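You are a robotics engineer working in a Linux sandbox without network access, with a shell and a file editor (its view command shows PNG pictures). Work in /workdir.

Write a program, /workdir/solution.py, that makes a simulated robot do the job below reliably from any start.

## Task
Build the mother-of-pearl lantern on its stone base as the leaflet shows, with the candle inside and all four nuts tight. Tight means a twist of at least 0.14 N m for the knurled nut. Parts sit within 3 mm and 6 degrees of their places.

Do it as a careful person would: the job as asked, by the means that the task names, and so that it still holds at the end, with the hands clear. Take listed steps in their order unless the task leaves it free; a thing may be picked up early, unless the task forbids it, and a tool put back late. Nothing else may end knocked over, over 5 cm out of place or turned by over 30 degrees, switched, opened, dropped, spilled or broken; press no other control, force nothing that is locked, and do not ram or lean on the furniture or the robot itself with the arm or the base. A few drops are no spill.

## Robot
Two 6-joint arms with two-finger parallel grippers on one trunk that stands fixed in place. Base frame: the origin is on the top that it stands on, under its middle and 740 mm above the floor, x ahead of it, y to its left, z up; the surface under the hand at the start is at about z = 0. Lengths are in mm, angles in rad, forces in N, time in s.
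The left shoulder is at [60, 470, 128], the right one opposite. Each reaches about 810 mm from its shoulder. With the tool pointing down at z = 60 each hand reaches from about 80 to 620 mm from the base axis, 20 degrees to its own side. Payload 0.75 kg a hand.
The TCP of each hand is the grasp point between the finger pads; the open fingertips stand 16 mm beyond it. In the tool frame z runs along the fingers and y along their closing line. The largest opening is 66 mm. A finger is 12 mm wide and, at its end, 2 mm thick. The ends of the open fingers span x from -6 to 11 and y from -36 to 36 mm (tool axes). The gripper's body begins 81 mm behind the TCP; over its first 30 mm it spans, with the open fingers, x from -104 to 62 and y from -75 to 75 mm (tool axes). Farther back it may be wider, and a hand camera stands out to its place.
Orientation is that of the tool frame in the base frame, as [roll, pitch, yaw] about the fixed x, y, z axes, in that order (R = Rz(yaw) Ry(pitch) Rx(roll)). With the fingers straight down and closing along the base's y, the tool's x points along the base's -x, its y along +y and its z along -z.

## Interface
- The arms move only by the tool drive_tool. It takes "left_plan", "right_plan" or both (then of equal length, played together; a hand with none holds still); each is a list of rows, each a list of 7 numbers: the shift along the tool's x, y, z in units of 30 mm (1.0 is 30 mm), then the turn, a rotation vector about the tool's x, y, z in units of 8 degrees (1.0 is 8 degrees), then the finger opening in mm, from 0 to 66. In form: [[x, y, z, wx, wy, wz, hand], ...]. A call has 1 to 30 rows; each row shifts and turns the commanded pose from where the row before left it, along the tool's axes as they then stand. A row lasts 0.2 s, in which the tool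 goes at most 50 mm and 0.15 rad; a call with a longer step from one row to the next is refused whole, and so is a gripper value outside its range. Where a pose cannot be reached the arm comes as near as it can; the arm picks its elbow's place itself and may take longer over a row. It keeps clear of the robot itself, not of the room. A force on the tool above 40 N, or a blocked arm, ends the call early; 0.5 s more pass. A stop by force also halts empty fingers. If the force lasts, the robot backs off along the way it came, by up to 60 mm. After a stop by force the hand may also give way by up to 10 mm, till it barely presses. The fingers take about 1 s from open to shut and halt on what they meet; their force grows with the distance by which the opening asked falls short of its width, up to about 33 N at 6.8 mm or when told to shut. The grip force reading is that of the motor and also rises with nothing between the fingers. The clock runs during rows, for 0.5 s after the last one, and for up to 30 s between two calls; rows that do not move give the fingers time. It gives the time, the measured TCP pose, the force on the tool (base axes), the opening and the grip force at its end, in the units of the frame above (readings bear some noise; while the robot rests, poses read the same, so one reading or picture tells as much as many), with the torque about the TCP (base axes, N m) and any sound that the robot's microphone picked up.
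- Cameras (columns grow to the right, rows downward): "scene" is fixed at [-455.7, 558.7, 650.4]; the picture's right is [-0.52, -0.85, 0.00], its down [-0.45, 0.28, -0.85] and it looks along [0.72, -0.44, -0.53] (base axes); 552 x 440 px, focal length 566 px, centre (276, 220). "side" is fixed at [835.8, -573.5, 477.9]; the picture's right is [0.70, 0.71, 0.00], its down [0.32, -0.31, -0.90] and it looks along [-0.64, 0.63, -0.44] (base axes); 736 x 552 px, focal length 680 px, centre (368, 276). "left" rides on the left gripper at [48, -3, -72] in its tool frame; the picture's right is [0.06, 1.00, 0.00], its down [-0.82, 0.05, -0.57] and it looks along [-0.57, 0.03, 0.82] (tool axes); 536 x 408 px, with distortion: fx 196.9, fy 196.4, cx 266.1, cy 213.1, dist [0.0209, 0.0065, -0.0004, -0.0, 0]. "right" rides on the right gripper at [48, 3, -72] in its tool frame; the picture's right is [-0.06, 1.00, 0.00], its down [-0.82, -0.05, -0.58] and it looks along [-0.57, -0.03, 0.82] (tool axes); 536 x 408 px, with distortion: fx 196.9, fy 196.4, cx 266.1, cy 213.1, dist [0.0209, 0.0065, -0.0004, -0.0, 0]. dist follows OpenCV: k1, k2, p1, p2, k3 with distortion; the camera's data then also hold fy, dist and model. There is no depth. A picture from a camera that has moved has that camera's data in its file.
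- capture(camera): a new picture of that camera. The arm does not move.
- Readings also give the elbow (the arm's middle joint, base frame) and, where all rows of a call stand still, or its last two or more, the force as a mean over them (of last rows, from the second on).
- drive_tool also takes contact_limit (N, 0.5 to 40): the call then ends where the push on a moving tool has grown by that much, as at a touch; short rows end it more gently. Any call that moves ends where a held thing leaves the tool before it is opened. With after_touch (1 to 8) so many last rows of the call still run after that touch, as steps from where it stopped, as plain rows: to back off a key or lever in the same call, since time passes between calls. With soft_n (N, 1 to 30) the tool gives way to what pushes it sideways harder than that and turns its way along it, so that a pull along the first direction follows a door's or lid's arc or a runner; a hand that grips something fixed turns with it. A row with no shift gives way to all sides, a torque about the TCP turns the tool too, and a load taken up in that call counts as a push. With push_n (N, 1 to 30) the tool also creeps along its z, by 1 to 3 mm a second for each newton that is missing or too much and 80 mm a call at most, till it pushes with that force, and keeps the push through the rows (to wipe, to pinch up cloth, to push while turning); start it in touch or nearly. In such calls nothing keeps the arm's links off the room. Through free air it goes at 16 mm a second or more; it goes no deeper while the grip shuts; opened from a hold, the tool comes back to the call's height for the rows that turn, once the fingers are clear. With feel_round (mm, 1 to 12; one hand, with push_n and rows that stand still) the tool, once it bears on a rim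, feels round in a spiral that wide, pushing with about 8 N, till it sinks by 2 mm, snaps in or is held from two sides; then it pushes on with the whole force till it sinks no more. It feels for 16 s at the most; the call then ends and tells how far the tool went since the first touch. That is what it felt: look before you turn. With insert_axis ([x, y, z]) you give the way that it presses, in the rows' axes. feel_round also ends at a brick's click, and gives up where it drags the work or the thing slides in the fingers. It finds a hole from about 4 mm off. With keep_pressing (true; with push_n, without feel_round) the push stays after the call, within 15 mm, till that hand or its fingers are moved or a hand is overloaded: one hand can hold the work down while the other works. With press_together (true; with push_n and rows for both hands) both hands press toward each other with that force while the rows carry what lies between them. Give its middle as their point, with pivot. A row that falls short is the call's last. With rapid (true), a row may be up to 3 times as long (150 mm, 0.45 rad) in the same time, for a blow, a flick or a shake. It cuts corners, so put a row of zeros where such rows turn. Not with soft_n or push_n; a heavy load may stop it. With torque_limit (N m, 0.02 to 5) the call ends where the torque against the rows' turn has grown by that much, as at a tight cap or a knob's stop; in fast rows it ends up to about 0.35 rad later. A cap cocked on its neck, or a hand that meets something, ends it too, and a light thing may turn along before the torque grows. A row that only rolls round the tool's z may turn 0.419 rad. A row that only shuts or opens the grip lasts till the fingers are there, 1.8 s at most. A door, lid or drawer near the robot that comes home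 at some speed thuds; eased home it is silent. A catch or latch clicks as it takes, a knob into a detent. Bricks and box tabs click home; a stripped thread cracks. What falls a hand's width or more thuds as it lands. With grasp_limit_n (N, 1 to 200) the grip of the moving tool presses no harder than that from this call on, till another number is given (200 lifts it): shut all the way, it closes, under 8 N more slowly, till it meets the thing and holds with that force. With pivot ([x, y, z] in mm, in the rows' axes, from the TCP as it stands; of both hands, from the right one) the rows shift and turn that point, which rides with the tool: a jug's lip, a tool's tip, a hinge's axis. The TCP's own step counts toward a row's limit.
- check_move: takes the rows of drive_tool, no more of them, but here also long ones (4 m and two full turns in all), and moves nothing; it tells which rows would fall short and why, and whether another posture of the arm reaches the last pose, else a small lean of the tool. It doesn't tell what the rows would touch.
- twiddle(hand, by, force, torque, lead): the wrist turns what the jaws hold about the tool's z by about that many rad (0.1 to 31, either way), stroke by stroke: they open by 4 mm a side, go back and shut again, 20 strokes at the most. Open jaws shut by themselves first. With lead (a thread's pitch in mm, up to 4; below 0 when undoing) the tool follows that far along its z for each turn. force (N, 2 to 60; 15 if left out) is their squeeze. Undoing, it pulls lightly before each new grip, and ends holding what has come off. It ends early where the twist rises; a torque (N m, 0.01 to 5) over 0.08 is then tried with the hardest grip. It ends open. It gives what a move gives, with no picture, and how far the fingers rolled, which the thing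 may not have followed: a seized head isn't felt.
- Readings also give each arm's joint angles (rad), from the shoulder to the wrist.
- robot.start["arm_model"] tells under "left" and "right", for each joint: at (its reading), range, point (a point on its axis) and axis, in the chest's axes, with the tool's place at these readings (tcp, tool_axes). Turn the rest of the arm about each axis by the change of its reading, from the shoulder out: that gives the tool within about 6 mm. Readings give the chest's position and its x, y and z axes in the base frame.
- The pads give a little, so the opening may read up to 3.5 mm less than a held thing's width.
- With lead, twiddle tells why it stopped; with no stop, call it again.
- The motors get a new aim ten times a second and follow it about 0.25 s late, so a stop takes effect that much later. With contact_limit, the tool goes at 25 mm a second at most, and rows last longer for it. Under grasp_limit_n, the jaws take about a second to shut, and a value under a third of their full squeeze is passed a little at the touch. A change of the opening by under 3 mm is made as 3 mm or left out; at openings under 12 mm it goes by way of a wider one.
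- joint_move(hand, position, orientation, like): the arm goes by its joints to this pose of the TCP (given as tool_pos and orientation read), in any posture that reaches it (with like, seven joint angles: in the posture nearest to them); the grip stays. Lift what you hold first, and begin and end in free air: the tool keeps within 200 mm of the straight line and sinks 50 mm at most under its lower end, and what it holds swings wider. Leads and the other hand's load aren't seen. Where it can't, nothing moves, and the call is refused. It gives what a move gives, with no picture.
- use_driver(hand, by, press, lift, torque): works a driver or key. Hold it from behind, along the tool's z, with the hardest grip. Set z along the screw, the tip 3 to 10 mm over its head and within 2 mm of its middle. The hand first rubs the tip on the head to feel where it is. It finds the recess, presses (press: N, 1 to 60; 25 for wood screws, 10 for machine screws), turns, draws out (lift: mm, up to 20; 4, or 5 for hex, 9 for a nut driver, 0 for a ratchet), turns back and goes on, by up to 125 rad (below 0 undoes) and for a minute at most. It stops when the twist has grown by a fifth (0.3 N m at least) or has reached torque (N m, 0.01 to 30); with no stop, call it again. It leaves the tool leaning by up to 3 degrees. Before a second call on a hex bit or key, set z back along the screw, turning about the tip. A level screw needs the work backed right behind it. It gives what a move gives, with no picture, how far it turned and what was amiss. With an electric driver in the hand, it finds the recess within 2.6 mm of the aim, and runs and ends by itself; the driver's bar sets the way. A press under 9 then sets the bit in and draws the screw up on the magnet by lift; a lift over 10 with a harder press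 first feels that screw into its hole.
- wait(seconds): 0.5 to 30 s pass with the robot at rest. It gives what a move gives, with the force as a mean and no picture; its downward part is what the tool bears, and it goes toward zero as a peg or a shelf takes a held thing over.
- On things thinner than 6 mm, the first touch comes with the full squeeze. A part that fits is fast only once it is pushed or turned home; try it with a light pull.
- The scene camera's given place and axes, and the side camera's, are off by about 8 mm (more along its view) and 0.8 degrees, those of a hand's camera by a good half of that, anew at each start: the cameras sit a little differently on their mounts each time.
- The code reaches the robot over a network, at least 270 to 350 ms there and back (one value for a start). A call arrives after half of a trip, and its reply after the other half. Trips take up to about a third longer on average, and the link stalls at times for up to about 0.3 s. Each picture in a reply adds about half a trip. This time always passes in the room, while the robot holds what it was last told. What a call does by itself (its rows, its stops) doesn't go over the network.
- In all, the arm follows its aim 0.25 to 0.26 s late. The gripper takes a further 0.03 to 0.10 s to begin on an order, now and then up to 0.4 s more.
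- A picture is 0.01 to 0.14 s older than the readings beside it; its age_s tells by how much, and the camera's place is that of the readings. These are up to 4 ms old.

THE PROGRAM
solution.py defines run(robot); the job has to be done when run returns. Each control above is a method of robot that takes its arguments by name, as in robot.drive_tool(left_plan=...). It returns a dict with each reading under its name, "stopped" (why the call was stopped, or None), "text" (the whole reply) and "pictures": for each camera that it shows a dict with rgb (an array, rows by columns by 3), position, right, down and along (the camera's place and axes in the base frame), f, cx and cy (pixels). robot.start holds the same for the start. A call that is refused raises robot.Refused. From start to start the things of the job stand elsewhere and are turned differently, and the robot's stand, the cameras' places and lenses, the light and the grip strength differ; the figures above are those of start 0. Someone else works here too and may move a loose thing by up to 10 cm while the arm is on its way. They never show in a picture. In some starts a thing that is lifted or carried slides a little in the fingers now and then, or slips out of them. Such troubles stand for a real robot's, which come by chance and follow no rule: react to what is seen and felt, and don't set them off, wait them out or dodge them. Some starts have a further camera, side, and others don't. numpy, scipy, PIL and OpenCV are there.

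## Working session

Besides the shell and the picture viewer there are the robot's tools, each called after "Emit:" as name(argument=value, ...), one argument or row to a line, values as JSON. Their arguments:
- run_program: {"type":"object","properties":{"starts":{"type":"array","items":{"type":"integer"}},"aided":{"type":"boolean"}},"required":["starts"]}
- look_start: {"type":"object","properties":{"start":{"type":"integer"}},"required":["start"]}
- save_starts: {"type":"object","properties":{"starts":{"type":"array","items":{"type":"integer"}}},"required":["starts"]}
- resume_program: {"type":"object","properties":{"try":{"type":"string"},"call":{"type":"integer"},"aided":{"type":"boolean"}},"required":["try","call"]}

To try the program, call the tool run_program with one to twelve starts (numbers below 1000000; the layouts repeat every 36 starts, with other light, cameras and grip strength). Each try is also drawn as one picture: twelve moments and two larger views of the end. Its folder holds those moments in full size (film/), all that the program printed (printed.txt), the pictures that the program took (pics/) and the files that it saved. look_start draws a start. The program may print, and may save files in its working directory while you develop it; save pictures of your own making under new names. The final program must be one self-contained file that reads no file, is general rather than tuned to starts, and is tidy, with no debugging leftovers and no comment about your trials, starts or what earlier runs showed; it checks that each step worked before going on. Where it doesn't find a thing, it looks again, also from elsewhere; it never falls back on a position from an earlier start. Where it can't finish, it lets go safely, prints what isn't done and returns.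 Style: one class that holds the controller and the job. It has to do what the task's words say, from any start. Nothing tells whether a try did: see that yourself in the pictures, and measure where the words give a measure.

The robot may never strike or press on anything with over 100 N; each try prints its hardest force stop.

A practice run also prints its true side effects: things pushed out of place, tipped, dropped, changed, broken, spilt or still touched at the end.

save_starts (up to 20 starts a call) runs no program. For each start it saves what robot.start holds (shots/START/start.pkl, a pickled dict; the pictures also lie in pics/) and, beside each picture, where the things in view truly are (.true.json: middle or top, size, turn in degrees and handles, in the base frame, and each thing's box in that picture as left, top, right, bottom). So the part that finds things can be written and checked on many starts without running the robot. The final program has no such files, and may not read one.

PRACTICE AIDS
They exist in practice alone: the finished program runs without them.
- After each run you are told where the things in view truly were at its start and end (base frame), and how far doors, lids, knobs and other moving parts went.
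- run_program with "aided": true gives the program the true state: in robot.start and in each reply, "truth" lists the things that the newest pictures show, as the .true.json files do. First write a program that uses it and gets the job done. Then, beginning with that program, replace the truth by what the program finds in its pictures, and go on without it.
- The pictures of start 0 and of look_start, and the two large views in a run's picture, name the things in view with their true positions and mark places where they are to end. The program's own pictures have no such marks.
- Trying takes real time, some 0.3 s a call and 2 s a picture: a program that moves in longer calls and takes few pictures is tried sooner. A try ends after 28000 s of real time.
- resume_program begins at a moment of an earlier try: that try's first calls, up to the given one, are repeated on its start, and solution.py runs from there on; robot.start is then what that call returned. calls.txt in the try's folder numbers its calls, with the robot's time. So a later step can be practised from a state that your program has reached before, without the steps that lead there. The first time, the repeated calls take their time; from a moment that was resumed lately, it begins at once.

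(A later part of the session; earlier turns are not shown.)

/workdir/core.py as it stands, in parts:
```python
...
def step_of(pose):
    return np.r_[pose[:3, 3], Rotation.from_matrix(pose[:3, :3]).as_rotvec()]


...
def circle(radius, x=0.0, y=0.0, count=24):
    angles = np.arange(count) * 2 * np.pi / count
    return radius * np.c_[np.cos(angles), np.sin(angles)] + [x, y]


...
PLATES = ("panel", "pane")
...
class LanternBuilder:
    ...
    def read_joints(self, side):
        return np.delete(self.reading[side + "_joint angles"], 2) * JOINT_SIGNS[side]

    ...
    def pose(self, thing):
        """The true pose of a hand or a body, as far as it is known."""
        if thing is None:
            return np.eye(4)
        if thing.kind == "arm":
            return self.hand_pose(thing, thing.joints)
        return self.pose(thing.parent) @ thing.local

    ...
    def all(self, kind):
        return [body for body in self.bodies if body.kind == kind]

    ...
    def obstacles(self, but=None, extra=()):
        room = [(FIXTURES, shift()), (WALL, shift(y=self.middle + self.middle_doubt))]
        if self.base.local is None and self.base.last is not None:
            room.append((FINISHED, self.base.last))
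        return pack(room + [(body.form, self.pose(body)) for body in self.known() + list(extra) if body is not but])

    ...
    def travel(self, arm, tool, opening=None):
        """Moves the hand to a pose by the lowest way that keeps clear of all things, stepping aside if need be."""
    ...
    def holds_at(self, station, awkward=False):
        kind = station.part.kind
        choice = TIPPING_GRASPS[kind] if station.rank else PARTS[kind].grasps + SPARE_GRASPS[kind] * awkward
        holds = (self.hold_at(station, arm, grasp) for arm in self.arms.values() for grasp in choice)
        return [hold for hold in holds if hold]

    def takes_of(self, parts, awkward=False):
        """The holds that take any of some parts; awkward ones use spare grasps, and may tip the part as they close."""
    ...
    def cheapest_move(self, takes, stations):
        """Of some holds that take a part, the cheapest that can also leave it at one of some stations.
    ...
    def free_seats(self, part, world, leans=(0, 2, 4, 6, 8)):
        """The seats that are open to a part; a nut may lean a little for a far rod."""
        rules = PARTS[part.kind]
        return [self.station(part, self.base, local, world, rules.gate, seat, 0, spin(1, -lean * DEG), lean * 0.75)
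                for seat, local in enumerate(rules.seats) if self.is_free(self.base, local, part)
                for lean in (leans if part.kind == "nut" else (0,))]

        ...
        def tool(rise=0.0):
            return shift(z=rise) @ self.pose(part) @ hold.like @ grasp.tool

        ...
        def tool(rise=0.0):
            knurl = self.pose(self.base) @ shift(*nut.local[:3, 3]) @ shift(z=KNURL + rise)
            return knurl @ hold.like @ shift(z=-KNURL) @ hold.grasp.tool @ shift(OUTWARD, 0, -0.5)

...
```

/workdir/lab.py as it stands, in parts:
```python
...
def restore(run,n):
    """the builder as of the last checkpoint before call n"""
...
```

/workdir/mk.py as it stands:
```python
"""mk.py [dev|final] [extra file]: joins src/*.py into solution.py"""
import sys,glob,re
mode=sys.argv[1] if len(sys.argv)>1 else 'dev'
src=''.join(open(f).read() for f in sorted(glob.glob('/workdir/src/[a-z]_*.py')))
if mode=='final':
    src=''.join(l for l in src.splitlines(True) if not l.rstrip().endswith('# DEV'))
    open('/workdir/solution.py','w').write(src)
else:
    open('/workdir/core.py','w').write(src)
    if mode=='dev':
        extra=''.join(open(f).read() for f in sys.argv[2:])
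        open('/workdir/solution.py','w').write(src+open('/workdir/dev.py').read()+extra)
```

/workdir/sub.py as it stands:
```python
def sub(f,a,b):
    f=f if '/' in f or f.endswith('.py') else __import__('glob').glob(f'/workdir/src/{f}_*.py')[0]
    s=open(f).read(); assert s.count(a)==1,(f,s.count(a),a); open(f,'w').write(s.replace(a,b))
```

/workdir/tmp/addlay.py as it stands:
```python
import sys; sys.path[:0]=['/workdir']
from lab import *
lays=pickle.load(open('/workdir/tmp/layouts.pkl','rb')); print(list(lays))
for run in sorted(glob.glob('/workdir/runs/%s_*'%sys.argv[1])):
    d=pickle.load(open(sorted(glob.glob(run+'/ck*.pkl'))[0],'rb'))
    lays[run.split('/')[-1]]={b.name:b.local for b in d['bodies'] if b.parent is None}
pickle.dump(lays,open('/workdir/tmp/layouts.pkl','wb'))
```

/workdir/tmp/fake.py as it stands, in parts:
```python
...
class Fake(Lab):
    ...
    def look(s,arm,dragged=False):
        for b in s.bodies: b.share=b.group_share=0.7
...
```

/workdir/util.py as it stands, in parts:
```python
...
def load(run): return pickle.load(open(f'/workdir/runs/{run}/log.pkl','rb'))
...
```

```bash
cd /workdir && cat > tmp/why.py <<'E'
import sys; sys.path[:0]=['/workdir']
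from lab import *
run=sys.argv[1]
for n in map(int,sys.argv[2:]):
    L=restore(run,n+1)
    print(n,[ (b.name,L.pose(b)[:3,3].round(), round(np.degrees(step_of(L.pose(b))[5]))) for b in L.bodies if b.kind in('base','leaflet','panel rack','post rack')])
    for p in L.all('panel'):
        if p.seat is None:
            for awk in (False,True):
                tk=L.takes_of([p],awk)
                print(p.name,L.pose(p)[:3,3].round(),awk,[(h.arm.side[0],round(np.degrees(np.arctan2(h.grasp.tool[0, 2], -h.grasp.tool[2, 2]))),round(h.grasp.tool[0,3]),round(h.cost,1)) for h in tk])
E
python tmp/why.py 026_start178 54 284 515
```

```text
54 [('base 1', array([ 330., -100.,    0.]), 0), ('leaflet 1', array([497., -86.,   0.]), -1), ('post rack 1', array([161.,  77.,   0.]), 15), ('panel rack 1', array([419.,  97.,   0.]), 5)]
panel 1 [425.  28.   5.] False [('l', 0, 2, np.float64(0.7)), ('l', -6, -2, np.float64(0.6)), ('l', 12, 10, np.float64(0.1)), ('l', 24, 14, np.float64(3.0)), ('l', 36, 14, np.float64(3.1)), ('l', 48, 13, np.float64(3.4)), ('r', 24, 14, np.float64(3.1)), ('r', 36, 14, np.float64(3.0))]
panel 1 [425.  28.   5.] True [('l', 0, 2, np.float64(0.7)), ('l', -6, -2, np.float64(0.6)), ('l', 12, 10, np.float64(0.1)), ('l', 24, 14, np.float64(3.0)), ('l', 36, 14, np.float64(3.1)), ('l', 48, 13, np.float64(3.4)), ('l', -24, -11, np.float64(3.3)), ('l', -12, -14, np.float64(0.6)), ('l', 0, -16, np.float64(0.1)), ('l', 12, -19, np.float64(2.9)), ('l', 24, -21, np.float64(3.0)), ('l', 36, -23, np.float64(3.2)), ('l', -24, 7, np.float64(3.3)), ('l', -12, 4, np.float64(3.3)), ('l', 0, 2, np.float64(0.8)), ('l', 12, -1, np.float64(2.1)), ('l', 24, -3, np.float64(3.0)), ('l', 36, -5, np.float64(3.1)), ('l', 48, -8, np.float64(3.3)), ('l', -24, 25, np.float64(3.2)), ('l',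 -12, 22, np.float64(3.3)), ('l', 0, 20, np.float64(0.9)), ('l', 12, 17, np.float64(0.1)), ('l', 24, 15, np.float64(3.0)), ('l', 36, 13, np.float64(3.1)), ('l', 48, 10, np.float64(3.4)), ('r', 24, 14, np.float64(3.1)), ('r', 36, 14, np.float64(3.0)), ('r', -24, -11, np.float64(3.4)), ('r', 12, -19, np.float64(4.0)), ('r', 24, -21, np.float64(2.9)), ('r', 36, -23, np.float64(3.1)), ('r', -24, 7, np.float64(3.3)), ('r', 24, -3, np.float64(2.9)), ('r', 36, -5, np.float64(3.1)), ('r', 48, -8, np.float64(3.2)), ('r', -24, 25, np.float64(3.3)), ('r', -12, 22, np.float64(4.0)), ('r', 24, 15, np.float64(3.1)), ('r', 36, 13, np.float64(3.0)), ('l', 0, 2, np.float64(1.6)), ('l', -6, -2, np.float64(1.9)), ('l', 12, 10, np.float64(1.6)), ('l', 24, 14, np.float64(1.7)), ('l', 36, 14, np.float64(1.9)), ('l', 48, 13, np.float64(2.5)), ('l', -12, -14, np.float64(2.3)), ('l', 0, -16, np.float64(1.6)), ('l', 12, -19, np.float64(1.6)), ('l', 24, -21, np.float64(1.7)), ('l', 36, -23, np.float64(1.9)), ('l', 48, -26, np.float64(4.7)), ('l', 0, 2, np.float64(1.6)), ('l', 12, -1, np.float64(1.6)), ('l', 24, -3, np.float64(1.7)), ('l', 36, -5, np.float64(2.0)), ('l', 48, -8, np.float64(2.2)), ('l', 0, 20, np.float64(2.0)), ('l', 12, 17, np.float64(1.6)), ('l', 24, 15, np.float64(1.7)), ('l', 36, 13, np.float64(1.9)), ('l', 48, 10, np.float64(2.4)), ('r', 36, 14, np.float64(1.8)), ('r', 48, 13, np.float64(2.3)), ('r', 24, -21, np.float64(1.7)), ('r', 36, -23, np.float64(1.8)), ('r', 48, -26, np.float64(4.6)), ('r', 24, -3, np.float64(2.0)), ('r', 36, -5, np.float64(1.8)), ('r', 48, -8, np.float64(2.1)), ('r', 36, 13, np.float64(1.8)), ('r', 48, 10, np.float64(2.3)), ('l', 0, 2, np.float64(2.1)), ('l', -6, -2, np.float64(2.1)), ('l', 12, 10, np.float64(1.8)), ('l', -24, -11, np.float64(2.0)), ('l',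 -12, -14, np.float64(2.1)), ('l', 0, -16, np.float64(2.3)), ('l', -24, 7, np.float64(2.0)), ('l', -12, 4, np.float64(2.0)), ('l', 0, 2, np.float64(2.1)), ('l', -24, 25, np.float64(2.0)), ('l', -12, 22, np.float64(2.0)), ('l', 0, 20, np.float64(2.1)), ('l', 12, 17, np.float64(2.1)), ('r', -24, -11, np.float64(4.0)), ('r', -24, 7, np.float64(2.3)), ('r', -24, 25, np.float64(2.1))]
panel 2 [421.  74.   5.] False [('l', 0, 2, np.float64(0.1)), ('l', -6, -2, np.float64(0.1)), ('l', 12, 10, np.float64(0.1)), ('l', 24, 14, np.float64(0.2)), ('l', 36, 14, np.float64(0.4)), ('l', 48, 13, np.float64(0.7)), ('r', 48, 13, np.float64(0.5))]
panel 2 [421.  74.   5.] True [('l', 0, 2, np.float64(0.1)), ('l', -6, -2, np.float64(0.1)), ('l', 12, 10, np.float64(0.1)), ('l', 24, 14, np.float64(0.2)), ('l', 36, 14, np.float64(0.4)), ('l', 48, 13, np.float64(0.7)), ('l', -24, -11, np.float64(0.5)), ('l', -12, -14, np.float64(0.1)), ('l', 0, -16, np.float64(0.1)), ('l', 12, -19, np.float64(0.1)), ('l', 24, -21, np.float64(0.3)), ('l', 36, -23, np.float64(0.5)), ('l', 48, -26, np.float64(0.7)), ('l', -24, 7, np.float64(0.5)), ('l', -12, 4, np.float64(0.1)), ('l', 0, 2, np.float64(0.1)), ('l', 12, -1, np.float64(0.1)), ('l', 24, -3, np.float64(0.2)), ('l', 36, -5, np.float64(0.4)), ('l', 48, -8, np.float64(0.7)), ('l', -24, 25, np.float64(0.5)), ('l', -12, 22, np.float64(0.5)), ('l', 0, 20, np.float64(0.1)), ('l', 12, 17, np.float64(0.1)), ('l', 24, 15, np.float64(0.2)), ('l', 36, 13, np.float64(0.4)), ('l', 48, 10, np.float64(0.7)), ('r', 48, 13, np.float64(0.5)), ('r', 36, -23, np.float64(0.3)), ('r', 48, -26, np.float64(0.5)), ('r', 36, -5, np.float64(0.9)), ('r', 48, -8, np.float64(0.5)), ('r', 48, 10, np.float64(0.5)), ('l', 0, 2, np.float64(1.6)), ('l', -6, -2, np.float64(1.6)), ('l', 12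, 10, np.float64(1.6)), ('l', 24, 14, np.float64(1.7)), ('l', 36, 14, np.float64(1.9)), ('l', 48, 13, np.float64(2.3)), ('l', -24, -11, np.float64(1.8)), ('l', -12, -14, np.float64(1.6)), ('l', 0, -16, np.float64(1.6)), ('l', 12, -19, np.float64(1.6)), ('l', 24, -21, np.float64(1.8)), ('l', 36, -23, np.float64(2.0)), ('l', 48, -26, np.float64(2.3)), ('l', -24, 7, np.float64(2.0)), ('l', -12, 4, np.float64(1.6)), ('l', 0, 2, np.float64(1.6)), ('l', 12, -1, np.float64(1.6)), ('l', 24, -3, np.float64(1.7)), ('l', 36, -5, np.float64(2.0)), ('l', 48, -8, np.float64(2.3)), ('l', -24, 25, np.float64(2.0)), ('l', -12, 22, np.float64(2.0)), ('l', 0, 20, np.float64(1.6)), ('l', 12, 17, np.float64(1.6)), ('l', 24, 15, np.float64(1.7)), ('l', 36, 13, np.float64(1.9)), ('l', 48, 10, np.float64(2.3)), ('r', 48, 13, np.float64(2.7)), ('r', 36, -23, np.float64(3.1)), ('r', 48, -26, np.float64(2.0)), ('r', 48, -8, np.float64(2.0)), ('r', -24, 25, np.float64(2.7)), ('r', 48, 10, np.float64(2.5)), ('l', 0, 2, np.float64(1.6)), ('l', -6, -2, np.float64(1.6)), ('l', 12, 10, np.float64(1.6)), ('l', 24, 14, np.float64(1.7)), ('l', 36, 14, np.float64(1.9)), ('l', 48, 13, np.float64(2.2)), ('l', -24, -11, np.float64(2.0)), ('l', -12, -14, np.float64(1.6)), ('l', 0, -16, np.float64(1.6)), ('l', 12, -19, np.float64(1.7)), ('l', 24, -21, np.float64(1.8)), ('l', 36, -23, np.float64(1.9)), ('l', 48, -26, np.float64(2.2)), ('l', -24, 7, np.float64(2.0)), ('l', -12, 4, np.float64(2.1)), ('l', 0, 2, np.float64(1.6)), ('l', 12, -1, np.float64(1.6)), ('l', 24, -3, np.float64(1.7)), ('l', 36, -5, np.float64(1.9)), ('l', 48, -8, np.float64(2.2)), ('l', -24, 25, np.float64(2.0)), ('l', -12, 22, np.float64(2.0)), ('l', 0, 20, np.float64(1.6)), ('l', 12, 17, np.float64(1.6)), ('l', 24, 15, np.float64(1.7)), ('l',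 36, 13, np.float64(1.9)), ('l', 48, 10, np.float64(2.2)), ('r', 36, 14, np.float64(2.2)), ('r', 48, 13, np.float64(2.0)), ('r', 24, -21, np.float64(2.7)), ('r', 36, -23, np.float64(1.8)), ('r', 48, -26, np.float64(2.0)), ('r', 36, -5, np.float64(1.8)), ('r', 48, -8, np.float64(2.0)), ('r', 36, 13, np.float64(2.1)), ('r', 48, 10, np.float64(2.0))]
panel 3 [417. 120.   5.] False [('l', 0, 2, np.float64(0.1)), ('l', -6, -2, np.float64(0.1)), ('l', 12, 10, np.float64(0.1)), ('l', 24, 14, np.float64(0.2)), ('l', 36, 14, np.float64(0.5)), ('l', 48, 13, np.float64(0.8))]
panel 3 [417. 120.   5.] True [('l', 0, 2, np.float64(0.1)), ('l', -6, -2, np.float64(0.1)), ('l', 12, 10, np.float64(0.1)), ('l', 24, 14, np.float64(0.2)), ('l', 36, 14, np.float64(0.5)), ('l', 48, 13, np.float64(0.8)), ('l', -24, -11, np.float64(0.1)), ('l', -12, -14, np.float64(0.1)), ('l', 0, -16, np.float64(0.1)), ('l', 12, -19, np.float64(0.1)), ('l', 24, -21, np.float64(0.3)), ('l', 36, -23, np.float64(0.5)), ('l', 48, -26, np.float64(0.8)), ('l', -24, 7, np.float64(0.5)), ('l', -12, 4, np.float64(0.1)), ('l', 0, 2, np.float64(0.1)), ('l', 12, -1, np.float64(0.1)), ('l', 24, -3, np.float64(0.2)), ('l', 36, -5, np.float64(0.5)), ('l', 48, -8, np.float64(0.8)), ('l', -24, 25, np.float64(0.5)), ('l', -12, 22, np.float64(0.5)), ('l', 0, 20, np.float64(0.1)), ('l', 12, 17, np.float64(0.1)), ('l', 24, 15, np.float64(0.2)), ('l', 36, 13, np.float64(0.5)), ('l', 48, 10, np.float64(0.8)), ('l', 0, 2, np.float64(1.6)), ('l', -6, -2, np.float64(1.6)), ('l', 12, 10, np.float64(1.6)), ('l', 24, 14, np.float64(1.7)), ('l', 36, 14, np.float64(2.0)), ('l', 48, 13, np.float64(2.4)), ('l', -24, -11, np.float64(1.6)), ('l', -12, -14, np.float64(1.6)), ('l', 0, -16, np.float64(1.6)), ('l', 12, -19, np.float64(1.6)), ('l',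 24, -21, np.float64(1.8)), ('l', 36, -23, np.float64(2.0)), ('l', 48, -26, np.float64(2.4)), ('l', -24, 7, np.float64(2.0)), ('l', -12, 4, np.float64(1.6)), ('l', 0, 2, np.float64(1.6)), ('l', 12, -1, np.float64(1.6)), ('l', 24, -3, np.float64(1.7)), ('l', 36, -5, np.float64(2.0)), ('l', 48, -8, np.float64(2.4)), ('l', -24, 25, np.float64(2.0)), ('l', -12, 22, np.float64(2.0)), ('l', 0, 20, np.float64(1.6)), ('l', 12, 17, np.float64(1.6)), ('l', 24, 15, np.float64(1.7)), ('l', 36, 13, np.float64(2.0)), ('l', 48, 10, np.float64(2.4)), ('l', 0, 2, np.float64(1.6)), ('l', -6, -2, np.float64(1.6)), ('l', 12, 10, np.float64(1.6)), ('l', 24, 14, np.float64(1.7)), ('l', 36, 14, np.float64(1.9)), ('l', 48, 13, np.float64(2.2)), ('l', -24, -11, np.float64(1.6)), ('l', -12, -14, np.float64(1.6)), ('l', 0, -16, np.float64(1.6)), ('l', 12, -19, np.float64(1.6)), ('l', 24, -21, np.float64(1.8)), ('l', 36, -23, np.float64(2.0)), ('l', 48, -26, np.float64(2.3)), ('l', -24, 7, np.float64(2.0)), ('l', -12, 4, np.float64(1.6)), ('l', 0, 2, np.float64(1.6)), ('l', 12, -1, np.float64(1.6)), ('l', 24, -3, np.float64(1.7)), ('l', 36, -5, np.float64(2.0)), ('l', 48, -8, np.float64(2.3)), ('l', -24, 25, np.float64(2.0)), ('l', -12, 22, np.float64(2.1)), ('l', 0, 20, np.float64(1.6)), ('l', 12, 17, np.float64(1.6)), ('l', 24, 15, np.float64(1.7)), ('l', 36, 13, np.float64(1.9)), ('l', 48, 10, np.float64(2.2)), ('r', 48, -26, np.float64(3.9))]
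panel 4 [413. 166.   5.] False [('l', 0, 2, np.float64(0.1)), ('l', -6, -2, np.float64(0.1)), ('l', 12, 10, np.float64(0.1)), ('l', 24, 14, np.float64(0.2)), ('l', 36, 14, np.float64(0.5)), ('l', 48, 13, np.float64(0.9))]
panel 4 [413. 166.   5.] True [('l', 0, 2, np.float64(0.1)), ('l', -6, -2, np.float64(0.1)), ('l', 12, 10, np.float64(0.1)), ('l', 24, 14, np.float64(0.2)), ('l', 36, 14, np.float64(0.5)), ('l', 48, 13, np.float64(0.9)), ('l', -24, -11, np.float64(0.1)), ('l', -12, -14, np.float64(0.1)), ('l', 0, -16, np.float64(0.1)), ('l', 12, -19, np.float64(0.1)), ('l', 24, -21, np.float64(0.3)), ('l', 36, -23, np.float64(0.5)), ('l', 48, -26, np.float64(0.9)), ('l', -24, 7, np.float64(0.1)), ('l', -12, 4, np.float64(0.1)), ('l', 0, 2, np.float64(0.1)), ('l', 12, -1, np.float64(0.1)), ('l', 24, -3, np.float64(0.2)), ('l', 36, -5, np.float64(0.5)), ('l', 48, -8, np.float64(0.9)), ('l', -24, 25, np.float64(0.1)), ('l', -12, 22, np.float64(0.1)), ('l', 0, 20, np.float64(0.1)), ('l', 12, 17, np.float64(0.1)), ('l', 24, 15, np.float64(0.2)), ('l', 36, 13, np.float64(0.5)), ('l', 48, 10, np.float64(0.9)), ('l', 0, 2, np.float64(1.6)), ('l', -6, -2, np.float64(1.6)), ('l', 12, 10, np.float64(1.6)), ('l', 24, 14, np.float64(1.7)), ('l', 36, 14, np.float64(2.0)), ('l', 48, 13, np.float64(2.5)), ('l', -24, -11, np.float64(1.6)), ('l', -12, -14, np.float64(1.6)), ('l', 0, -16, np.float64(1.6)), ('l', 12, -19, np.float64(1.6)), ('l', 24, -21, np.float64(1.8)), ('l', 36, -23, np.float64(2.1)), ('l', 48, -26, np.float64(2.5)), ('l', -24, 7, np.float64(1.6)), ('l', -12, 4, np.float64(1.6)), ('l', 0, 2, np.float64(1.6)), ('l', 12, -1, np.float64(1.6)), ('l', 24, -3, np.float64(1.7)), ('l', 36, -5, np.float64(2.0)), ('l', 48, -8, np.float64(2.5)), ('l', -24, 25, np.float64(1.6)), ('l',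 -12, 22, np.float64(1.6)), ('l', 0, 20, np.float64(1.6)), ('l', 12, 17, np.float64(1.6)), ('l', 24, 15, np.float64(1.7)), ('l', 36, 13, np.float64(2.0)), ('l', 48, 10, np.float64(2.5)), ('l', 0, 2, np.float64(1.6)), ('l', -6, -2, np.float64(1.6)), ('l', 12, 10, np.float64(1.6)), ('l', 24, 14, np.float64(1.7)), ('l', 36, 14, np.float64(2.0)), ('l', 48, 13, np.float64(2.3)), ('l', -24, -11, np.float64(1.6)), ('l', -12, -14, np.float64(1.6)), ('l', 0, -16, np.float64(1.6)), ('l', 12, -19, np.float64(1.6)), ('l', 24, -21, np.float64(1.8)), ('l', 36, -23, np.float64(2.0)), ('l', 48, -26, np.float64(2.3)), ('l', -24, 7, np.float64(1.6)), ('l', -12, 4, np.float64(1.6)), ('l', 0, 2, np.float64(1.6)), ('l', 12, -1, np.float64(1.6)), ('l', 24, -3, np.float64(1.7)), ('l', 36, -5, np.float64(2.0)), ('l', 48, -8, np.float64(2.3)), ('l', -24, 25, np.float64(1.6)), ('l', -12, 22, np.float64(1.6)), ('l', 0, 20, np.float64(1.6)), ('l', 12, 17, np.float64(1.6)), ('l', 24, 15, np.float64(1.7)), ('l', 36, 13, np.float64(2.0)), ('l', 48, 10, np.float64(2.3))]
284 [('base 1', array([ 329., -101.,    0.]), 0), ('leaflet 1', array([497., -87.,   0.]), -1), ('post rack 1', array([161.,  76.,   0.]), 15), ('panel rack 1', array([419.,  97.,   0.]), 5)]
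panel 1 [425.  28.   5.] False [('l', 0, 2, np.float64(1.4)), ('l', -6, -2, np.float64(0.6)), ('l', 12, 10, np.float64(0.2))]
panel 1 [425.  28.   5.] True [('l', 0, 2, np.float64(1.4)), ('l', -6, -2, np.float64(0.6)), ('l', 12, 10, np.float64(0.2)), ('l', -12, -14, np.float64(0.6)), ('l', 0, 2, np.float64(1.5)), ('l', 12, 17, np.float64(0.1)), ('l', 0, 2, np.float64(1.6)), ('l', -6, -2, np.float64(2.2)), ('l', 12, 10, np.float64(1.6)), ('l', -12, -14, np.float64(2.6)), ('l', 0, 2, np.float64(1.6)), ('l', 0, 20, np.float64(2.4)), ('l', 12, 17, np.float64(1.6)), ('l', 0, 2, np.float64(2.1)), ('l', -6, -2, np.float64(2.1)), ('l', 12, 10, np.float64(2.3)), ('l', -12, -14, np.float64(2.1)), ('l', 0, -16, np.float64(2.6)), ('l', 0, 2, np.float64(2.1)), ('l', 12, 17, np.float64(2.5)), ('r', 12, 10, np.float64(3.7))]
panel 2 [421.  73.   5.] False [('l', 0, 2, np.float64(0.1)), ('l', -6, -2, np.float64(0.1)), ('l', 12, 10, np.float64(0.1)), ('l', 24, 14, np.float64(0.2)), ('l', 36, 14, np.float64(0.4)), ('l', 48, 13, np.float64(0.7)), ('r', 48, 13, np.float64(0.4))]
panel 2 [421.  73.   5.] True [('l', 0, 2, np.float64(0.1)), ('l', -6, -2, np.float64(0.1)), ('l', 12, 10, np.float64(0.1)), ('l', 24, 14, np.float64(0.2)), ('l', 36, 14, np.float64(0.4)), ('l', 48, 13, np.float64(0.7)), ('l', -24, -11, np.float64(0.5)), ('l', -12, -14, np.float64(0.1)), ('l', 0, -16, np.float64(0.1)), ('l', 12, -19, np.float64(0.1)), ('l', 24, -21, np.float64(0.2)), ('l', 36, -23, np.float64(0.4)), ('l', 48, -26, np.float64(0.7)), ('l', -24, 7, np.float64(0.5)), ('l', -12, 4, np.float64(0.1)), ('l', 0, 2, np.float64(0.1)), ('l', 12, -1, np.float64(0.1)), ('l', 24, -3, np.float64(0.2)), ('l', 36, -5, np.float64(0.4)), ('l', 48, -8, np.float64(0.7)), ('l', -24, 25, np.float64(0.5)), ('l', -12, 22, np.float64(0.5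)), ('l', 0, 20, np.float64(0.1)), ('l', 12, 17, np.float64(0.1)), ('l', 24, 15, np.float64(0.2)), ('l', 36, 13, np.float64(0.4)), ('l', 48, 10, np.float64(0.7)), ('r', 48, 13, np.float64(0.4)), ('r', 36, -23, np.float64(0.3)), ('r', 48, -26, np.float64(0.5)), ('r', 36, -5, np.float64(0.6)), ('r', 48, -8, np.float64(0.5)), ('r', 36, 13, np.float64(2.5)), ('r', 48, 10, np.float64(0.5)), ('l', 0, 2, np.float64(1.6)), ('l', -6, -2, np.float64(1.6)), ('l', 12, 10, np.float64(1.6)), ('l', 24, 14, np.float64(1.7)), ('l', 36, 14, np.float64(1.9)), ('l', 48, 13, np.float64(2.2)), ('l', -24, -11, np.float64(1.9)), ('l', -12, -14, np.float64(1.6)), ('l', 0, -16, np.float64(1.6)), ('l', 12, -19, np.float64(1.6)), ('l', 24, -21, np.float64(1.8)), ('l', 36, -23, np.float64(2.0)), ('l', 48, -26, np.float64(2.3)), ('l', -24, 7, np.float64(2.0)), ('l', -12, 4, np.float64(1.6)), ('l', 0, 2, np.float64(1.6)), ('l', 12, -1, np.float64(1.6)), ('l', 24, -3, np.float64(1.7)), ('l', 36, -5, np.float64(1.9)), ('l', 48, -8, np.float64(2.3)), ('l', -24, 25, np.float64(2.0)), ('l', -12, 22, np.float64(2.0)), ('l', 0, 20, np.float64(1.6)), ('l', 12, 17, np.float64(1.6)), ('l', 24, 15, np.float64(1.7)), ('l', 36, 13, np.float64(1.9)), ('l', 48, 10, np.float64(2.2)), ('r', 48, 13, np.float64(2.4)), ('r', 36, -23, np.float64(2.5)), ('r', 48, -26, np.float64(2.0)), ('r', 48, -8, np.float64(2.0)), ('r', -24, 25, np.float64(2.3)), ('r', 48, 10, np.float64(2.2)), ('l', 0, 2, np.float64(1.6)), ('l', -6, -2, np.float64(1.6)), ('l', 12, 10, np.float64(1.6)), ('l', 24, 14, np.float64(1.7)), ('l', 36, 14, np.float64(1.9)), ('l', 48, 13, np.float64(2.1)), ('l', -24, -11, np.float64(2.0)), ('l', -12, -14, np.float64(1.7)), ('l', 0, -16, np.float64(1.6)), ('l', 12, -19, np.float64(1.7)), ('l', 24, -21, np.float64(1.7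)), ('l', 36, -23, np.float64(1.9)), ('l', 48, -26, np.float64(2.2)), ('l', -24, 7, np.float64(2.0)), ('l', -12, 4, np.float64(2.1)), ('l', 0, 2, np.float64(1.6)), ('l', 12, -1, np.float64(1.6)), ('l', 24, -3, np.float64(1.7)), ('l', 36, -5, np.float64(1.9)), ('l', 48, -8, np.float64(2.2)), ('l', -24, 25, np.float64(2.0)), ('l', -12, 22, np.float64(2.0)), ('l', 0, 20, np.float64(1.6)), ('l', 12, 17, np.float64(1.6)), ('l', 24, 15, np.float64(1.7)), ('l', 36, 13, np.float64(1.9)), ('l', 48, 10, np.float64(2.2)), ('r', 36, 14, np.float64(1.9)), ('r', 48, 13, np.float64(2.0)), ('r', 24, -21, np.float64(2.1)), ('r', 36, -23, np.float64(1.8)), ('r', 48, -26, np.float64(2.0)), ('r', 36, -5, np.float64(1.8)), ('r', 48, -8, np.float64(2.0)), ('r', 36, 13, np.float64(1.9)), ('r', 48, 10, np.float64(2.0))]
panel 3 [417. 119.   5.] False [('l', 0, 2, np.float64(0.1)), ('l', -6, -2, np.float64(0.1)), ('l', 12, 10, np.float64(0.1)), ('l', 24, 14, np.float64(0.2)), ('l', 36, 14, np.float64(0.4)), ('l', 48, 13, np.float64(0.8))]
panel 3 [417. 119.   5.] True [('l', 0, 2, np.float64(0.1)), ('l', -6, -2, np.float64(0.1)), ('l', 12, 10, np.float64(0.1)), ('l', 24, 14, np.float64(0.2)), ('l', 36, 14, np.float64(0.4)), ('l', 48, 13, np.float64(0.8)), ('l', -24, -11, np.float64(0.1)), ('l', -12, -14, np.float64(0.1)), ('l', 0, -16, np.float64(0.1)), ('l', 12, -19, np.float64(0.1)), ('l', 24, -21, np.float64(0.3)), ('l', 36, -23, np.float64(0.5)), ('l', 48, -26, np.float64(0.8)), ('l', -24, 7, np.float64(0.5)), ('l', -12, 4, np.float64(0.1)), ('l', 0, 2, np.float64(0.1)), ('l', 12, -1, np.float64(0.1)), ('l', 24, -3, np.float64(0.2)), ('l', 36, -5, np.float64(0.5)), ('l', 48, -8, np.float64(0.8)), ('l', -24, 25, np.float64(0.5)), ('l', -12, 22, np.float64(0.6)), ('l', 0, 20, np.float64(0.1)),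 ('l', 12, 17, np.float64(0.1)), ('l', 24, 15, np.float64(0.2)), ('l', 36, 13, np.float64(0.4)), ('l', 48, 10, np.float64(0.8)), ('l', 0, 2, np.float64(1.6)), ('l', -6, -2, np.float64(1.6)), ('l', 12, 10, np.float64(1.6)), ('l', 24, 14, np.float64(1.7)), ('l', 36, 14, np.float64(2.0)), ('l', 48, 13, np.float64(2.4)), ('l', -24, -11, np.float64(1.6)), ('l', -12, -14, np.float64(1.6)), ('l', 0, -16, np.float64(1.6)), ('l', 12, -19, np.float64(1.6)), ('l', 24, -21, np.float64(1.8)), ('l', 36, -23, np.float64(2.0)), ('l', 48, -26, np.float64(2.4)), ('l', -24, 7, np.float64(2.0)), ('l', -12, 4, np.float64(1.6)), ('l', 0, 2, np.float64(1.6)), ('l', 12, -1, np.float64(1.6)), ('l', 24, -3, np.float64(1.7)), ('l', 36, -5, np.float64(2.0)), ('l', 48, -8, np.float64(2.4)), ('l', -24, 25, np.float64(2.0)), ('l', -12, 22, np.float64(2.0)), ('l', 0, 20, np.float64(1.6)), ('l', 12, 17, np.float64(1.6)), ('l', 24, 15, np.float64(1.7)), ('l', 36, 13, np.float64(2.0)), ('l', 48, 10, np.float64(2.4)), ('l', 0, 2, np.float64(1.6)), ('l', -6, -2, np.float64(1.6)), ('l', 12, 10, np.float64(1.6)), ('l', 24, 14, np.float64(1.7)), ('l', 36, 14, np.float64(1.9)), ('l', 48, 13, np.float64(2.2)), ('l', -24, -11, np.float64(1.6)), ('l', -12, -14, np.float64(1.6)), ('l', 0, -16, np.float64(1.6)), ('l', 12, -19, np.float64(1.6)), ('l', 24, -21, np.float64(1.8)), ('l', 36, -23, np.float64(2.0)), ('l', 48, -26, np.float64(2.3)), ('l', -24, 7, np.float64(2.0)), ('l', -12, 4, np.float64(1.6)), ('l', 0, 2, np.float64(1.6)), ('l', 12, -1, np.float64(1.6)), ('l', 24, -3, np.float64(1.7)), ('l', 36, -5, np.float64(1.9)), ('l', 48, -8, np.float64(2.2)), ('l', -24, 25, np.float64(2.0)), ('l', -12, 22, np.float64(2.1)), ('l', 0, 20, np.float64(1.6)), ('l', 12, 17, np.float64(1.6)), ('l', 24, 15, np.float64(1.7)),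 ('l', 36, 13, np.float64(1.9)), ('l', 48, 10, np.float64(2.2)), ('r', 48, -26, np.float64(3.2))]
panel 4 [413. 165.   5.] False [('l', 0, 2, np.float64(0.1)), ('l', -6, -2, np.float64(0.1)), ('l', 12, 10, np.float64(0.1)), ('l', 24, 14, np.float64(0.2)), ('l', 36, 14, np.float64(0.5)), ('l', 48, 13, np.float64(0.9))]
panel 4 [413. 165.   5.] True [('l', 0, 2, np.float64(0.1)), ('l', -6, -2, np.float64(0.1)), ('l', 12, 10, np.float64(0.1)), ('l', 24, 14, np.float64(0.2)), ('l', 36, 14, np.float64(0.5)), ('l', 48, 13, np.float64(0.9)), ('l', -24, -11, np.float64(0.1)), ('l', -12, -14, np.float64(0.1)), ('l', 0, -16, np.float64(0.1)), ('l', 12, -19, np.float64(0.1)), ('l', 24, -21, np.float64(0.3)), ('l', 36, -23, np.float64(0.5)), ('l', 48, -26, np.float64(0.9)), ('l', -24, 7, np.float64(0.1)), ('l', -12, 4, np.float64(0.1)), ('l', 0, 2, np.float64(0.1)), ('l', 12, -1, np.float64(0.1)), ('l', 24, -3, np.float64(0.2)), ('l', 36, -5, np.float64(0.5)), ('l', 48, -8, np.float64(0.9)), ('l', -24, 25, np.float64(0.1)), ('l', -12, 22, np.float64(0.1)), ('l', 0, 20, np.float64(0.1)), ('l', 12, 17, np.float64(0.1)), ('l', 24, 15, np.float64(0.2)), ('l', 36, 13, np.float64(0.5)), ('l', 48, 10, np.float64(0.9)), ('l', 0, 2, np.float64(1.6)), ('l', -6, -2, np.float64(1.6)), ('l', 12, 10, np.float64(1.6)), ('l', 24, 14, np.float64(1.7)), ('l', 36, 14, np.float64(2.0)), ('l', 48, 13, np.float64(2.5)), ('l', -24, -11, np.float64(1.6)), ('l', -12, -14, np.float64(1.6)), ('l', 0, -16, np.float64(1.6)), ('l', 12, -19, np.float64(1.6)), ('l', 24, -21, np.float64(1.8)), ('l', 36, -23, np.float64(2.1)), ('l', 48, -26, np.float64(2.5)), ('l', -24, 7, np.float64(1.6)), ('l', -12, 4, np.float64(1.6)), ('l', 0, 2, np.float64(1.6)), ('l', 12, -1, np.float64(1.6)), ('l', 24, -3, np.float64(1.7)), ('l',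 36, -5, np.float64(2.0)), ('l', 48, -8, np.float64(2.5)), ('l', -24, 25, np.float64(1.6)), ('l', -12, 22, np.float64(1.6)), ('l', 0, 20, np.float64(1.6)), ('l', 12, 17, np.float64(1.6)), ('l', 24, 15, np.float64(1.7)), ('l', 36, 13, np.float64(2.0)), ('l', 48, 10, np.float64(2.5)), ('l', 0, 2, np.float64(1.6)), ('l', -6, -2, np.float64(1.6)), ('l', 12, 10, np.float64(1.6)), ('l', 24, 14, np.float64(1.7)), ('l', 36, 14, np.float64(2.0)), ('l', 48, 13, np.float64(2.3)), ('l', -24, -11, np.float64(1.6)), ('l', -12, -14, np.float64(1.6)), ('l', 0, -16, np.float64(1.6)), ('l', 12, -19, np.float64(1.6)), ('l', 24, -21, np.float64(1.8)), ('l', 36, -23, np.float64(2.0)), ('l', 48, -26, np.float64(2.4)), ('l', -24, 7, np.float64(1.6)), ('l', -12, 4, np.float64(1.6)), ('l', 0, 2, np.float64(1.6)), ('l', 12, -1, np.float64(1.6)), ('l', 24, -3, np.float64(1.7)), ('l', 36, -5, np.float64(2.0)), ('l', 48, -8, np.float64(2.3)), ('l', -24, 25, np.float64(1.6)), ('l', -12, 22, np.float64(1.6)), ('l', 0, 20, np.float64(1.6)), ('l', 12, 17, np.float64(1.6)), ('l', 24, 15, np.float64(1.7)), ('l', 36, 13, np.float64(2.0)), ('l', 48, 10, np.float64(2.3))]
515 [('base 1', array([ 330., -101.,    0.]), 0), ('leaflet 1', array([498., -87.,   0.]), -1), ('post rack 1', array([161.,  77.,   0.]), 15), ('panel rack 1', array([420.,  98.,   0.]), 6)]
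panel 1 [426.  29.   5.] False [('l', 0, 2, np.float64(1.6)), ('l', -6, -2, np.float64(0.6)), ('l', 12, 10, np.float64(0.1))]
panel 1 [426.  29.   5.] True [('l', 0, 2, np.float64(1.6)), ('l', -6, -2, np.float64(0.6)), ('l', 12, 10, np.float64(0.1)), ('l', -12, -14, np.float64(0.6)), ('l', 0, -16, np.float64(2.9)), ('l', 0, 2, np.float64(1.7)), ('l', 12, 17, np.float64(0.1)), ('l', 0, 2, np.float64(1.6)), ('l', -6, -2, np.float64(2.3)), ('l', 12, 10, np.float64(1.6)), ('l', -12, -14, np.float64(2.8)), ('l', 0, -16, np.float64(4.2)), ('l', 0, 2, np.float64(1.6)), ('l', 0, 20, np.float64(2.6)), ('l', 12, 17, np.float64(1.6)), ('l', 0, 2, np.float64(2.1)), ('l', -6, -2, np.float64(2.1)), ('l', 12, 10, np.float64(2.1)), ('l', -12, -14, np.float64(2.1)), ('l', 0, -16, np.float64(2.7)), ('l', 0, 2, np.float64(2.1)), ('l', 12, 17, np.float64(2.8))]
```

Emit:
look_start(
  start=178,
)

```text
time_s: 0.0
left_tool_pos: [347.8, 69.8, 222.7]
left_orientation: [3.133, -0.007, 3.14]
left_ft_force: [-0.2, -0.1, -0.1]
left_torque: [0.0, 0.0, -0.03]
left_opening: 66.0
left_finger_force: 0.1
left_joint angles: [0.948, 0.525, 0.0, 0.827, 0.0, 1.801, 0.946]
left_elbow: [177.9, 305.9, 358.0]
right_tool_pos: [292.1, -200.6, 297.3]
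right_orientation: [-3.136, -0.006, 3.142]
right_ft_force: [1.3, -0.3, 0.5]
right_torque: [0.02, 0.02, 0.03]
right_opening: 66.0
right_finger_force: 0.1
right_joint angles: [0.859, 0.019, 0.0, 1.314, 0.002, 1.815, 0.857]
right_elbow: [103.0, -421.1, 426.9]
chest position: [-0.0, 0.2, 128.1]
chest axes: [[1.0, -0.0002, 0.0], [0.0002, 1.0, 0.0], [0.0, 0.0, 1.0]]
pictures: runs/027_start178/pics/000_scene.png, runs/027_start178/pics/000_right.png, runs/027_start178/pics/000_left.png, runs/027_start178/pics/000_side.png
```

```bash
cd /workdir && python - <<'E'
from sub import sub
sub('f','''        arm.joints, arm.travelled = self.read_joints(arm.side), []
        arm.opening = self.reading[arm.side + "_opening"]
''','''        arm.opening, arm.travelled = self.reading[arm.side + "_opening"], []
        for side in self.arms:
            self.arms[side].joints = self.read_joints(side)  # an arm at rest may still creep
''')
sub('f','''        self.travel(helper, tool, 66)
        self.look(helper)
''','''        self.travel(helper, tool, 66)
        self.look(arm)
        self.look(helper)
''')
sub('g','''    def plan(self, part, takes):
        """The first move of the cheapest way from some holds to a free seat, by way of stops if need be.

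        Where no such way is in sight, it is a gain to bring a fallen part nearer to upright.
        """
        world = self.obstacles(part)
        goals = self.free_seats(part, world)
        best = None if part.regrip else self.cheapest_move(takes, goals)
        for rank in range(part.rank + 1):
            batches = [] if best and best.cost < 13 else self.stops(part, world, rank)
            for count, stops in enumerate(batches):
                if best and count > (12 if part.kind in PLATES else 2 if rank else 5):
                    break
                for stop in stops:
                    first = self.cheapest_move(takes, [stop])
                    onward = first and self.cheapest_move(self.holds_at(stop), goals)
                    if onward and (not best or first.cost + onward.cost < best.cost):
                        best = Record(take=first.take, leave=first.leave, cost=first.cost + onward.cost)
            goals = sum(batches[:8], [])
            best = best or self.cheapest_move(takes, goals * (rank < part.rank))
            if best:
                break
        return best
''','''    def by_way_of(self, takes, batches, goals, best=None):
        """The first move of the cheapest way from some holds over one stop to a goal, if that beats a given move."""
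        for count, stops in enumerate(batches):
            if best and count > (12 if stops[0].parent else 2 if stops[0].rank else 5):
                break
            for stop in stops:
                first = self.cheapest_move(takes, [stop])
                onward = first and self.cheapest_move(self.holds_at(stop), goals)
                if onward and (not best or first.cost + onward.cost < best.cost):
                    best = Record(take=first.take, leave=first.leave, cost=first.cost + onward.cost)
        return best

    def plan(self, part, takes, two_stops=False):
        """The first move of the cheapest way from some holds to a free seat, by way of a stop or two if need be.

        Where no such way is in sight, it is a gain to bring a fallen part nearer to upright.
        """
        world = self.obstacles(part)
        goals = self.free_seats(part, world)
        if two_stops and not part.rank:
            goals = [stop for stops in self.stops(part, world, 0)[:12] for stop in stops
                     if self.cheapest_move(self.holds_at(stop), goals)]
        best = None if part.regrip else self.cheapest_move(takes, goals)
        for rank in range(part.rank + 1):
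            batches = [] if best and best.cost < 13 else self.stops(part, world, rank)
            best = self.by_way_of(takes, batches, goals, best)
            goals = sum(batches[:8], [])
            best = best or self.cheapest_move(takes, goals * (rank < part.rank))
            if best:
                break
        return best
''')
sub('g','''        for parts, awkward in ((stranded, True), (loose, False), (loose, True), (movable, False)):
            move = parts and self.plan(loose[0] if parts is movable else parts[0], self.takes_of(parts, awkward))
''','''        for parts, awkward, two_stops in ((stranded, True, False), (loose, False, False), (loose, True, False),
                                          (loose, True, True), (movable, False, False)):
            move = parts and self.plan(loose[0] if parts is movable else parts[0], self.takes_of(parts, awkward), two_stops)
''')
sub('g','''        return (self.plan(part, takes)
''','''        return (self.plan(part, takes) or self.plan(part, takes, two_stops=True)
''')
E
python mk.py core; python tmp/addlay.py 026 | cut -c1-900; python tmp/fake.py 178 176
```

```text
['009_start1', '009_start10', '009_start12', '009_start15', '009_start18', '009_start2', '009_start23', '009_start29', '009_start3', '009_start5', '009_start7', '009_start9', '018_start36', '018_start39', '018_start40', '018_start41', '018_start42', '018_start44', '018_start45', '018_start47', '018_start48', '018_start49', '018_start51', '018_start58', '021_start73', '021_start74', '021_start75', '021_start79', '021_start82', '021_start86', '021_start88', '021_start89', '021_start90', '021_start91', '021_start92', '021_start93', '023_start109', '023_start110', '023_start111', '023_start115', '023_start118', '023_start120', '023_start124', '023_start126',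 '023_start127', '023_start129', '023_start131', '023_start137', '024_start144', '024_start148', '024_start149', '024_start150', '024_start152', '024_start153', '024_start155', '024_start157', '024_start158', '024_start159', '024_start161
026_start176 [332.  -3.] ok moves 46 rows 3241 56s
   cup 1L-5* cup 1R-0 candlL0 postL12 postL24 postL24 postR36 panelL-6d6 panelL0d10 panelL24d32 panelL0* panelR0d10 paneR12 paneR12 paneR12 paneR36 frameR0 nut 4L0 nut 1R0 nut 2R0 nut 3R0* nut 3L0 cowlL12
026_start178 [ 330. -100.] ok moves 56 rows 3730 56s
   nut 2L0* cup 1L0* cup 1R0 candlL0* candlR0 postR12 postR12 postR12 postR24 panelL36d44 panelL36* panelR-6d6 panelL36* panelR-6d6 panelL12* panelL36* panelR-6d6 paneR12 paneR12 paneR12 paneR12 frameR0 nut 2R0 nut 3R0 nut 1R0 nut 4R-0 cowlL0* cowlR0
```

```bash
cd /workdir && cat > tmp/lays.py <<'E'
import sys; sys.path[:0]=['/workdir']
from lab import *
lays=pickle.load(open('/workdir/tmp/layouts.pkl','rb'))
by={}
for k,l in lays.items():
    if all(v is not None for v in l.values()) and 'leaflet 1' in l: by[int(k.split('start')[1])%36]=l
print(sorted(by), len(by))
rows={}
for n,l in sorted(by.items()):
    b=l['base 1'][:2,3]
    for k,v in l.items():
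        yaw=np.degrees(step_of(v)[5]); m=90 if k.split()[0] in('base','frame') else 180
        rows.setdefault(k.rsplit(' ',1)[0],[]).append([v[0,3],v[0,3]-b[0],v[1,3]-b[1],(yaw+m/2)%m-m/2])
for k,r in rows.items():
    r=np.array(r); print('%-11s'%k,'min',r.min(0).round(),'max',r.max(0).round())
print([tuple(l['base 1'][:2,3].round(-1).astype(int).tolist()) for n,l in sorted(by.items())])
pickle.dump(by,open('tmp/by36.pkl','wb'))
im=np.full((800,1400,3),255,np.uint8)
cols=dict(nut=(0,0,255),cup=(0,160,0),candle=(0,200,200),cowl=(255,0,0),frame=(0,0,0),leaflet=(128,128,128))
for n,l in by.items():
    b=l['base 1'][:2,3]
    for k,v in l.items():
        kind=k.rsplit(' ',1)[0]; p=(int(700-(v[1,3]-b[1])),int(750-v[0,3]))
        cv2.circle(im,p,4,cols.get(kind,(255,0,255) if kind!='post rack' else (255,160,0)),-1 if b[0]>300 else 1)
cv2.imwrite('tmp/a.jpg',im)
E
python tmp/lays.py
```

```text
[0, 1, 2, 3, 4, 5, 6, 7, 8, 9, 10, 11, 12, 13, 14, 15, 16, 17, 18, 19, 20, 21, 22, 23, 24, 25, 26, 27, 28, 29, 30, 31, 32, 33, 34, 35] 36
base        min [277.   0.   0.  -1.] max [342.   0.   0.   1.]
leaflet     min [ 409.  113. -106.   -3.] max [505. 173.  99.   7.]
post rack   min [  88. -192.  132.  -34.] max [295. -39. 289.  37.]
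panel rack  min [300. -33. 187.  -9.] max [451. 120. 281.  22.]
pane rack   min [ 282.  -49. -244.  -32.] max [ 424.   94. -185.   20.]
frame       min [ 204. -122. -467.  -32.] max [ 437.  105. -315.   36.]
cowl        min [  63. -261.  184.    0.] max [609. 277. 537.   0.]
candle      min [  40. -294.  109.    0.] max [557. 274. 517.   0.]
cup         min [  50. -284.   81.    0.] max [608. 276. 462.   0.]
nut         min [  -2. -280. -479.    0.] max [581. 245. 117.   0.]
[(330, 0), (330, -100), (280, -50), (330, -100), (340, -100), (330, 0), (280, -50), (330, -100), (340, 0), (330, -50), (330, 0), (280, -50), (330, 100), (330, 0), (330, -100), (330, 0), (330, 0), (330, 0), (330, 100), (330, -100), (330, 0), (340, 0), (330, -50), (330, 0), (330, 0), (340, -100), (330, -100), (340, 0), (280, -50), (330, 0), (330, -100), (280, -50), (330, 0), (330, -100), (330, -100), (320, -50)]
```

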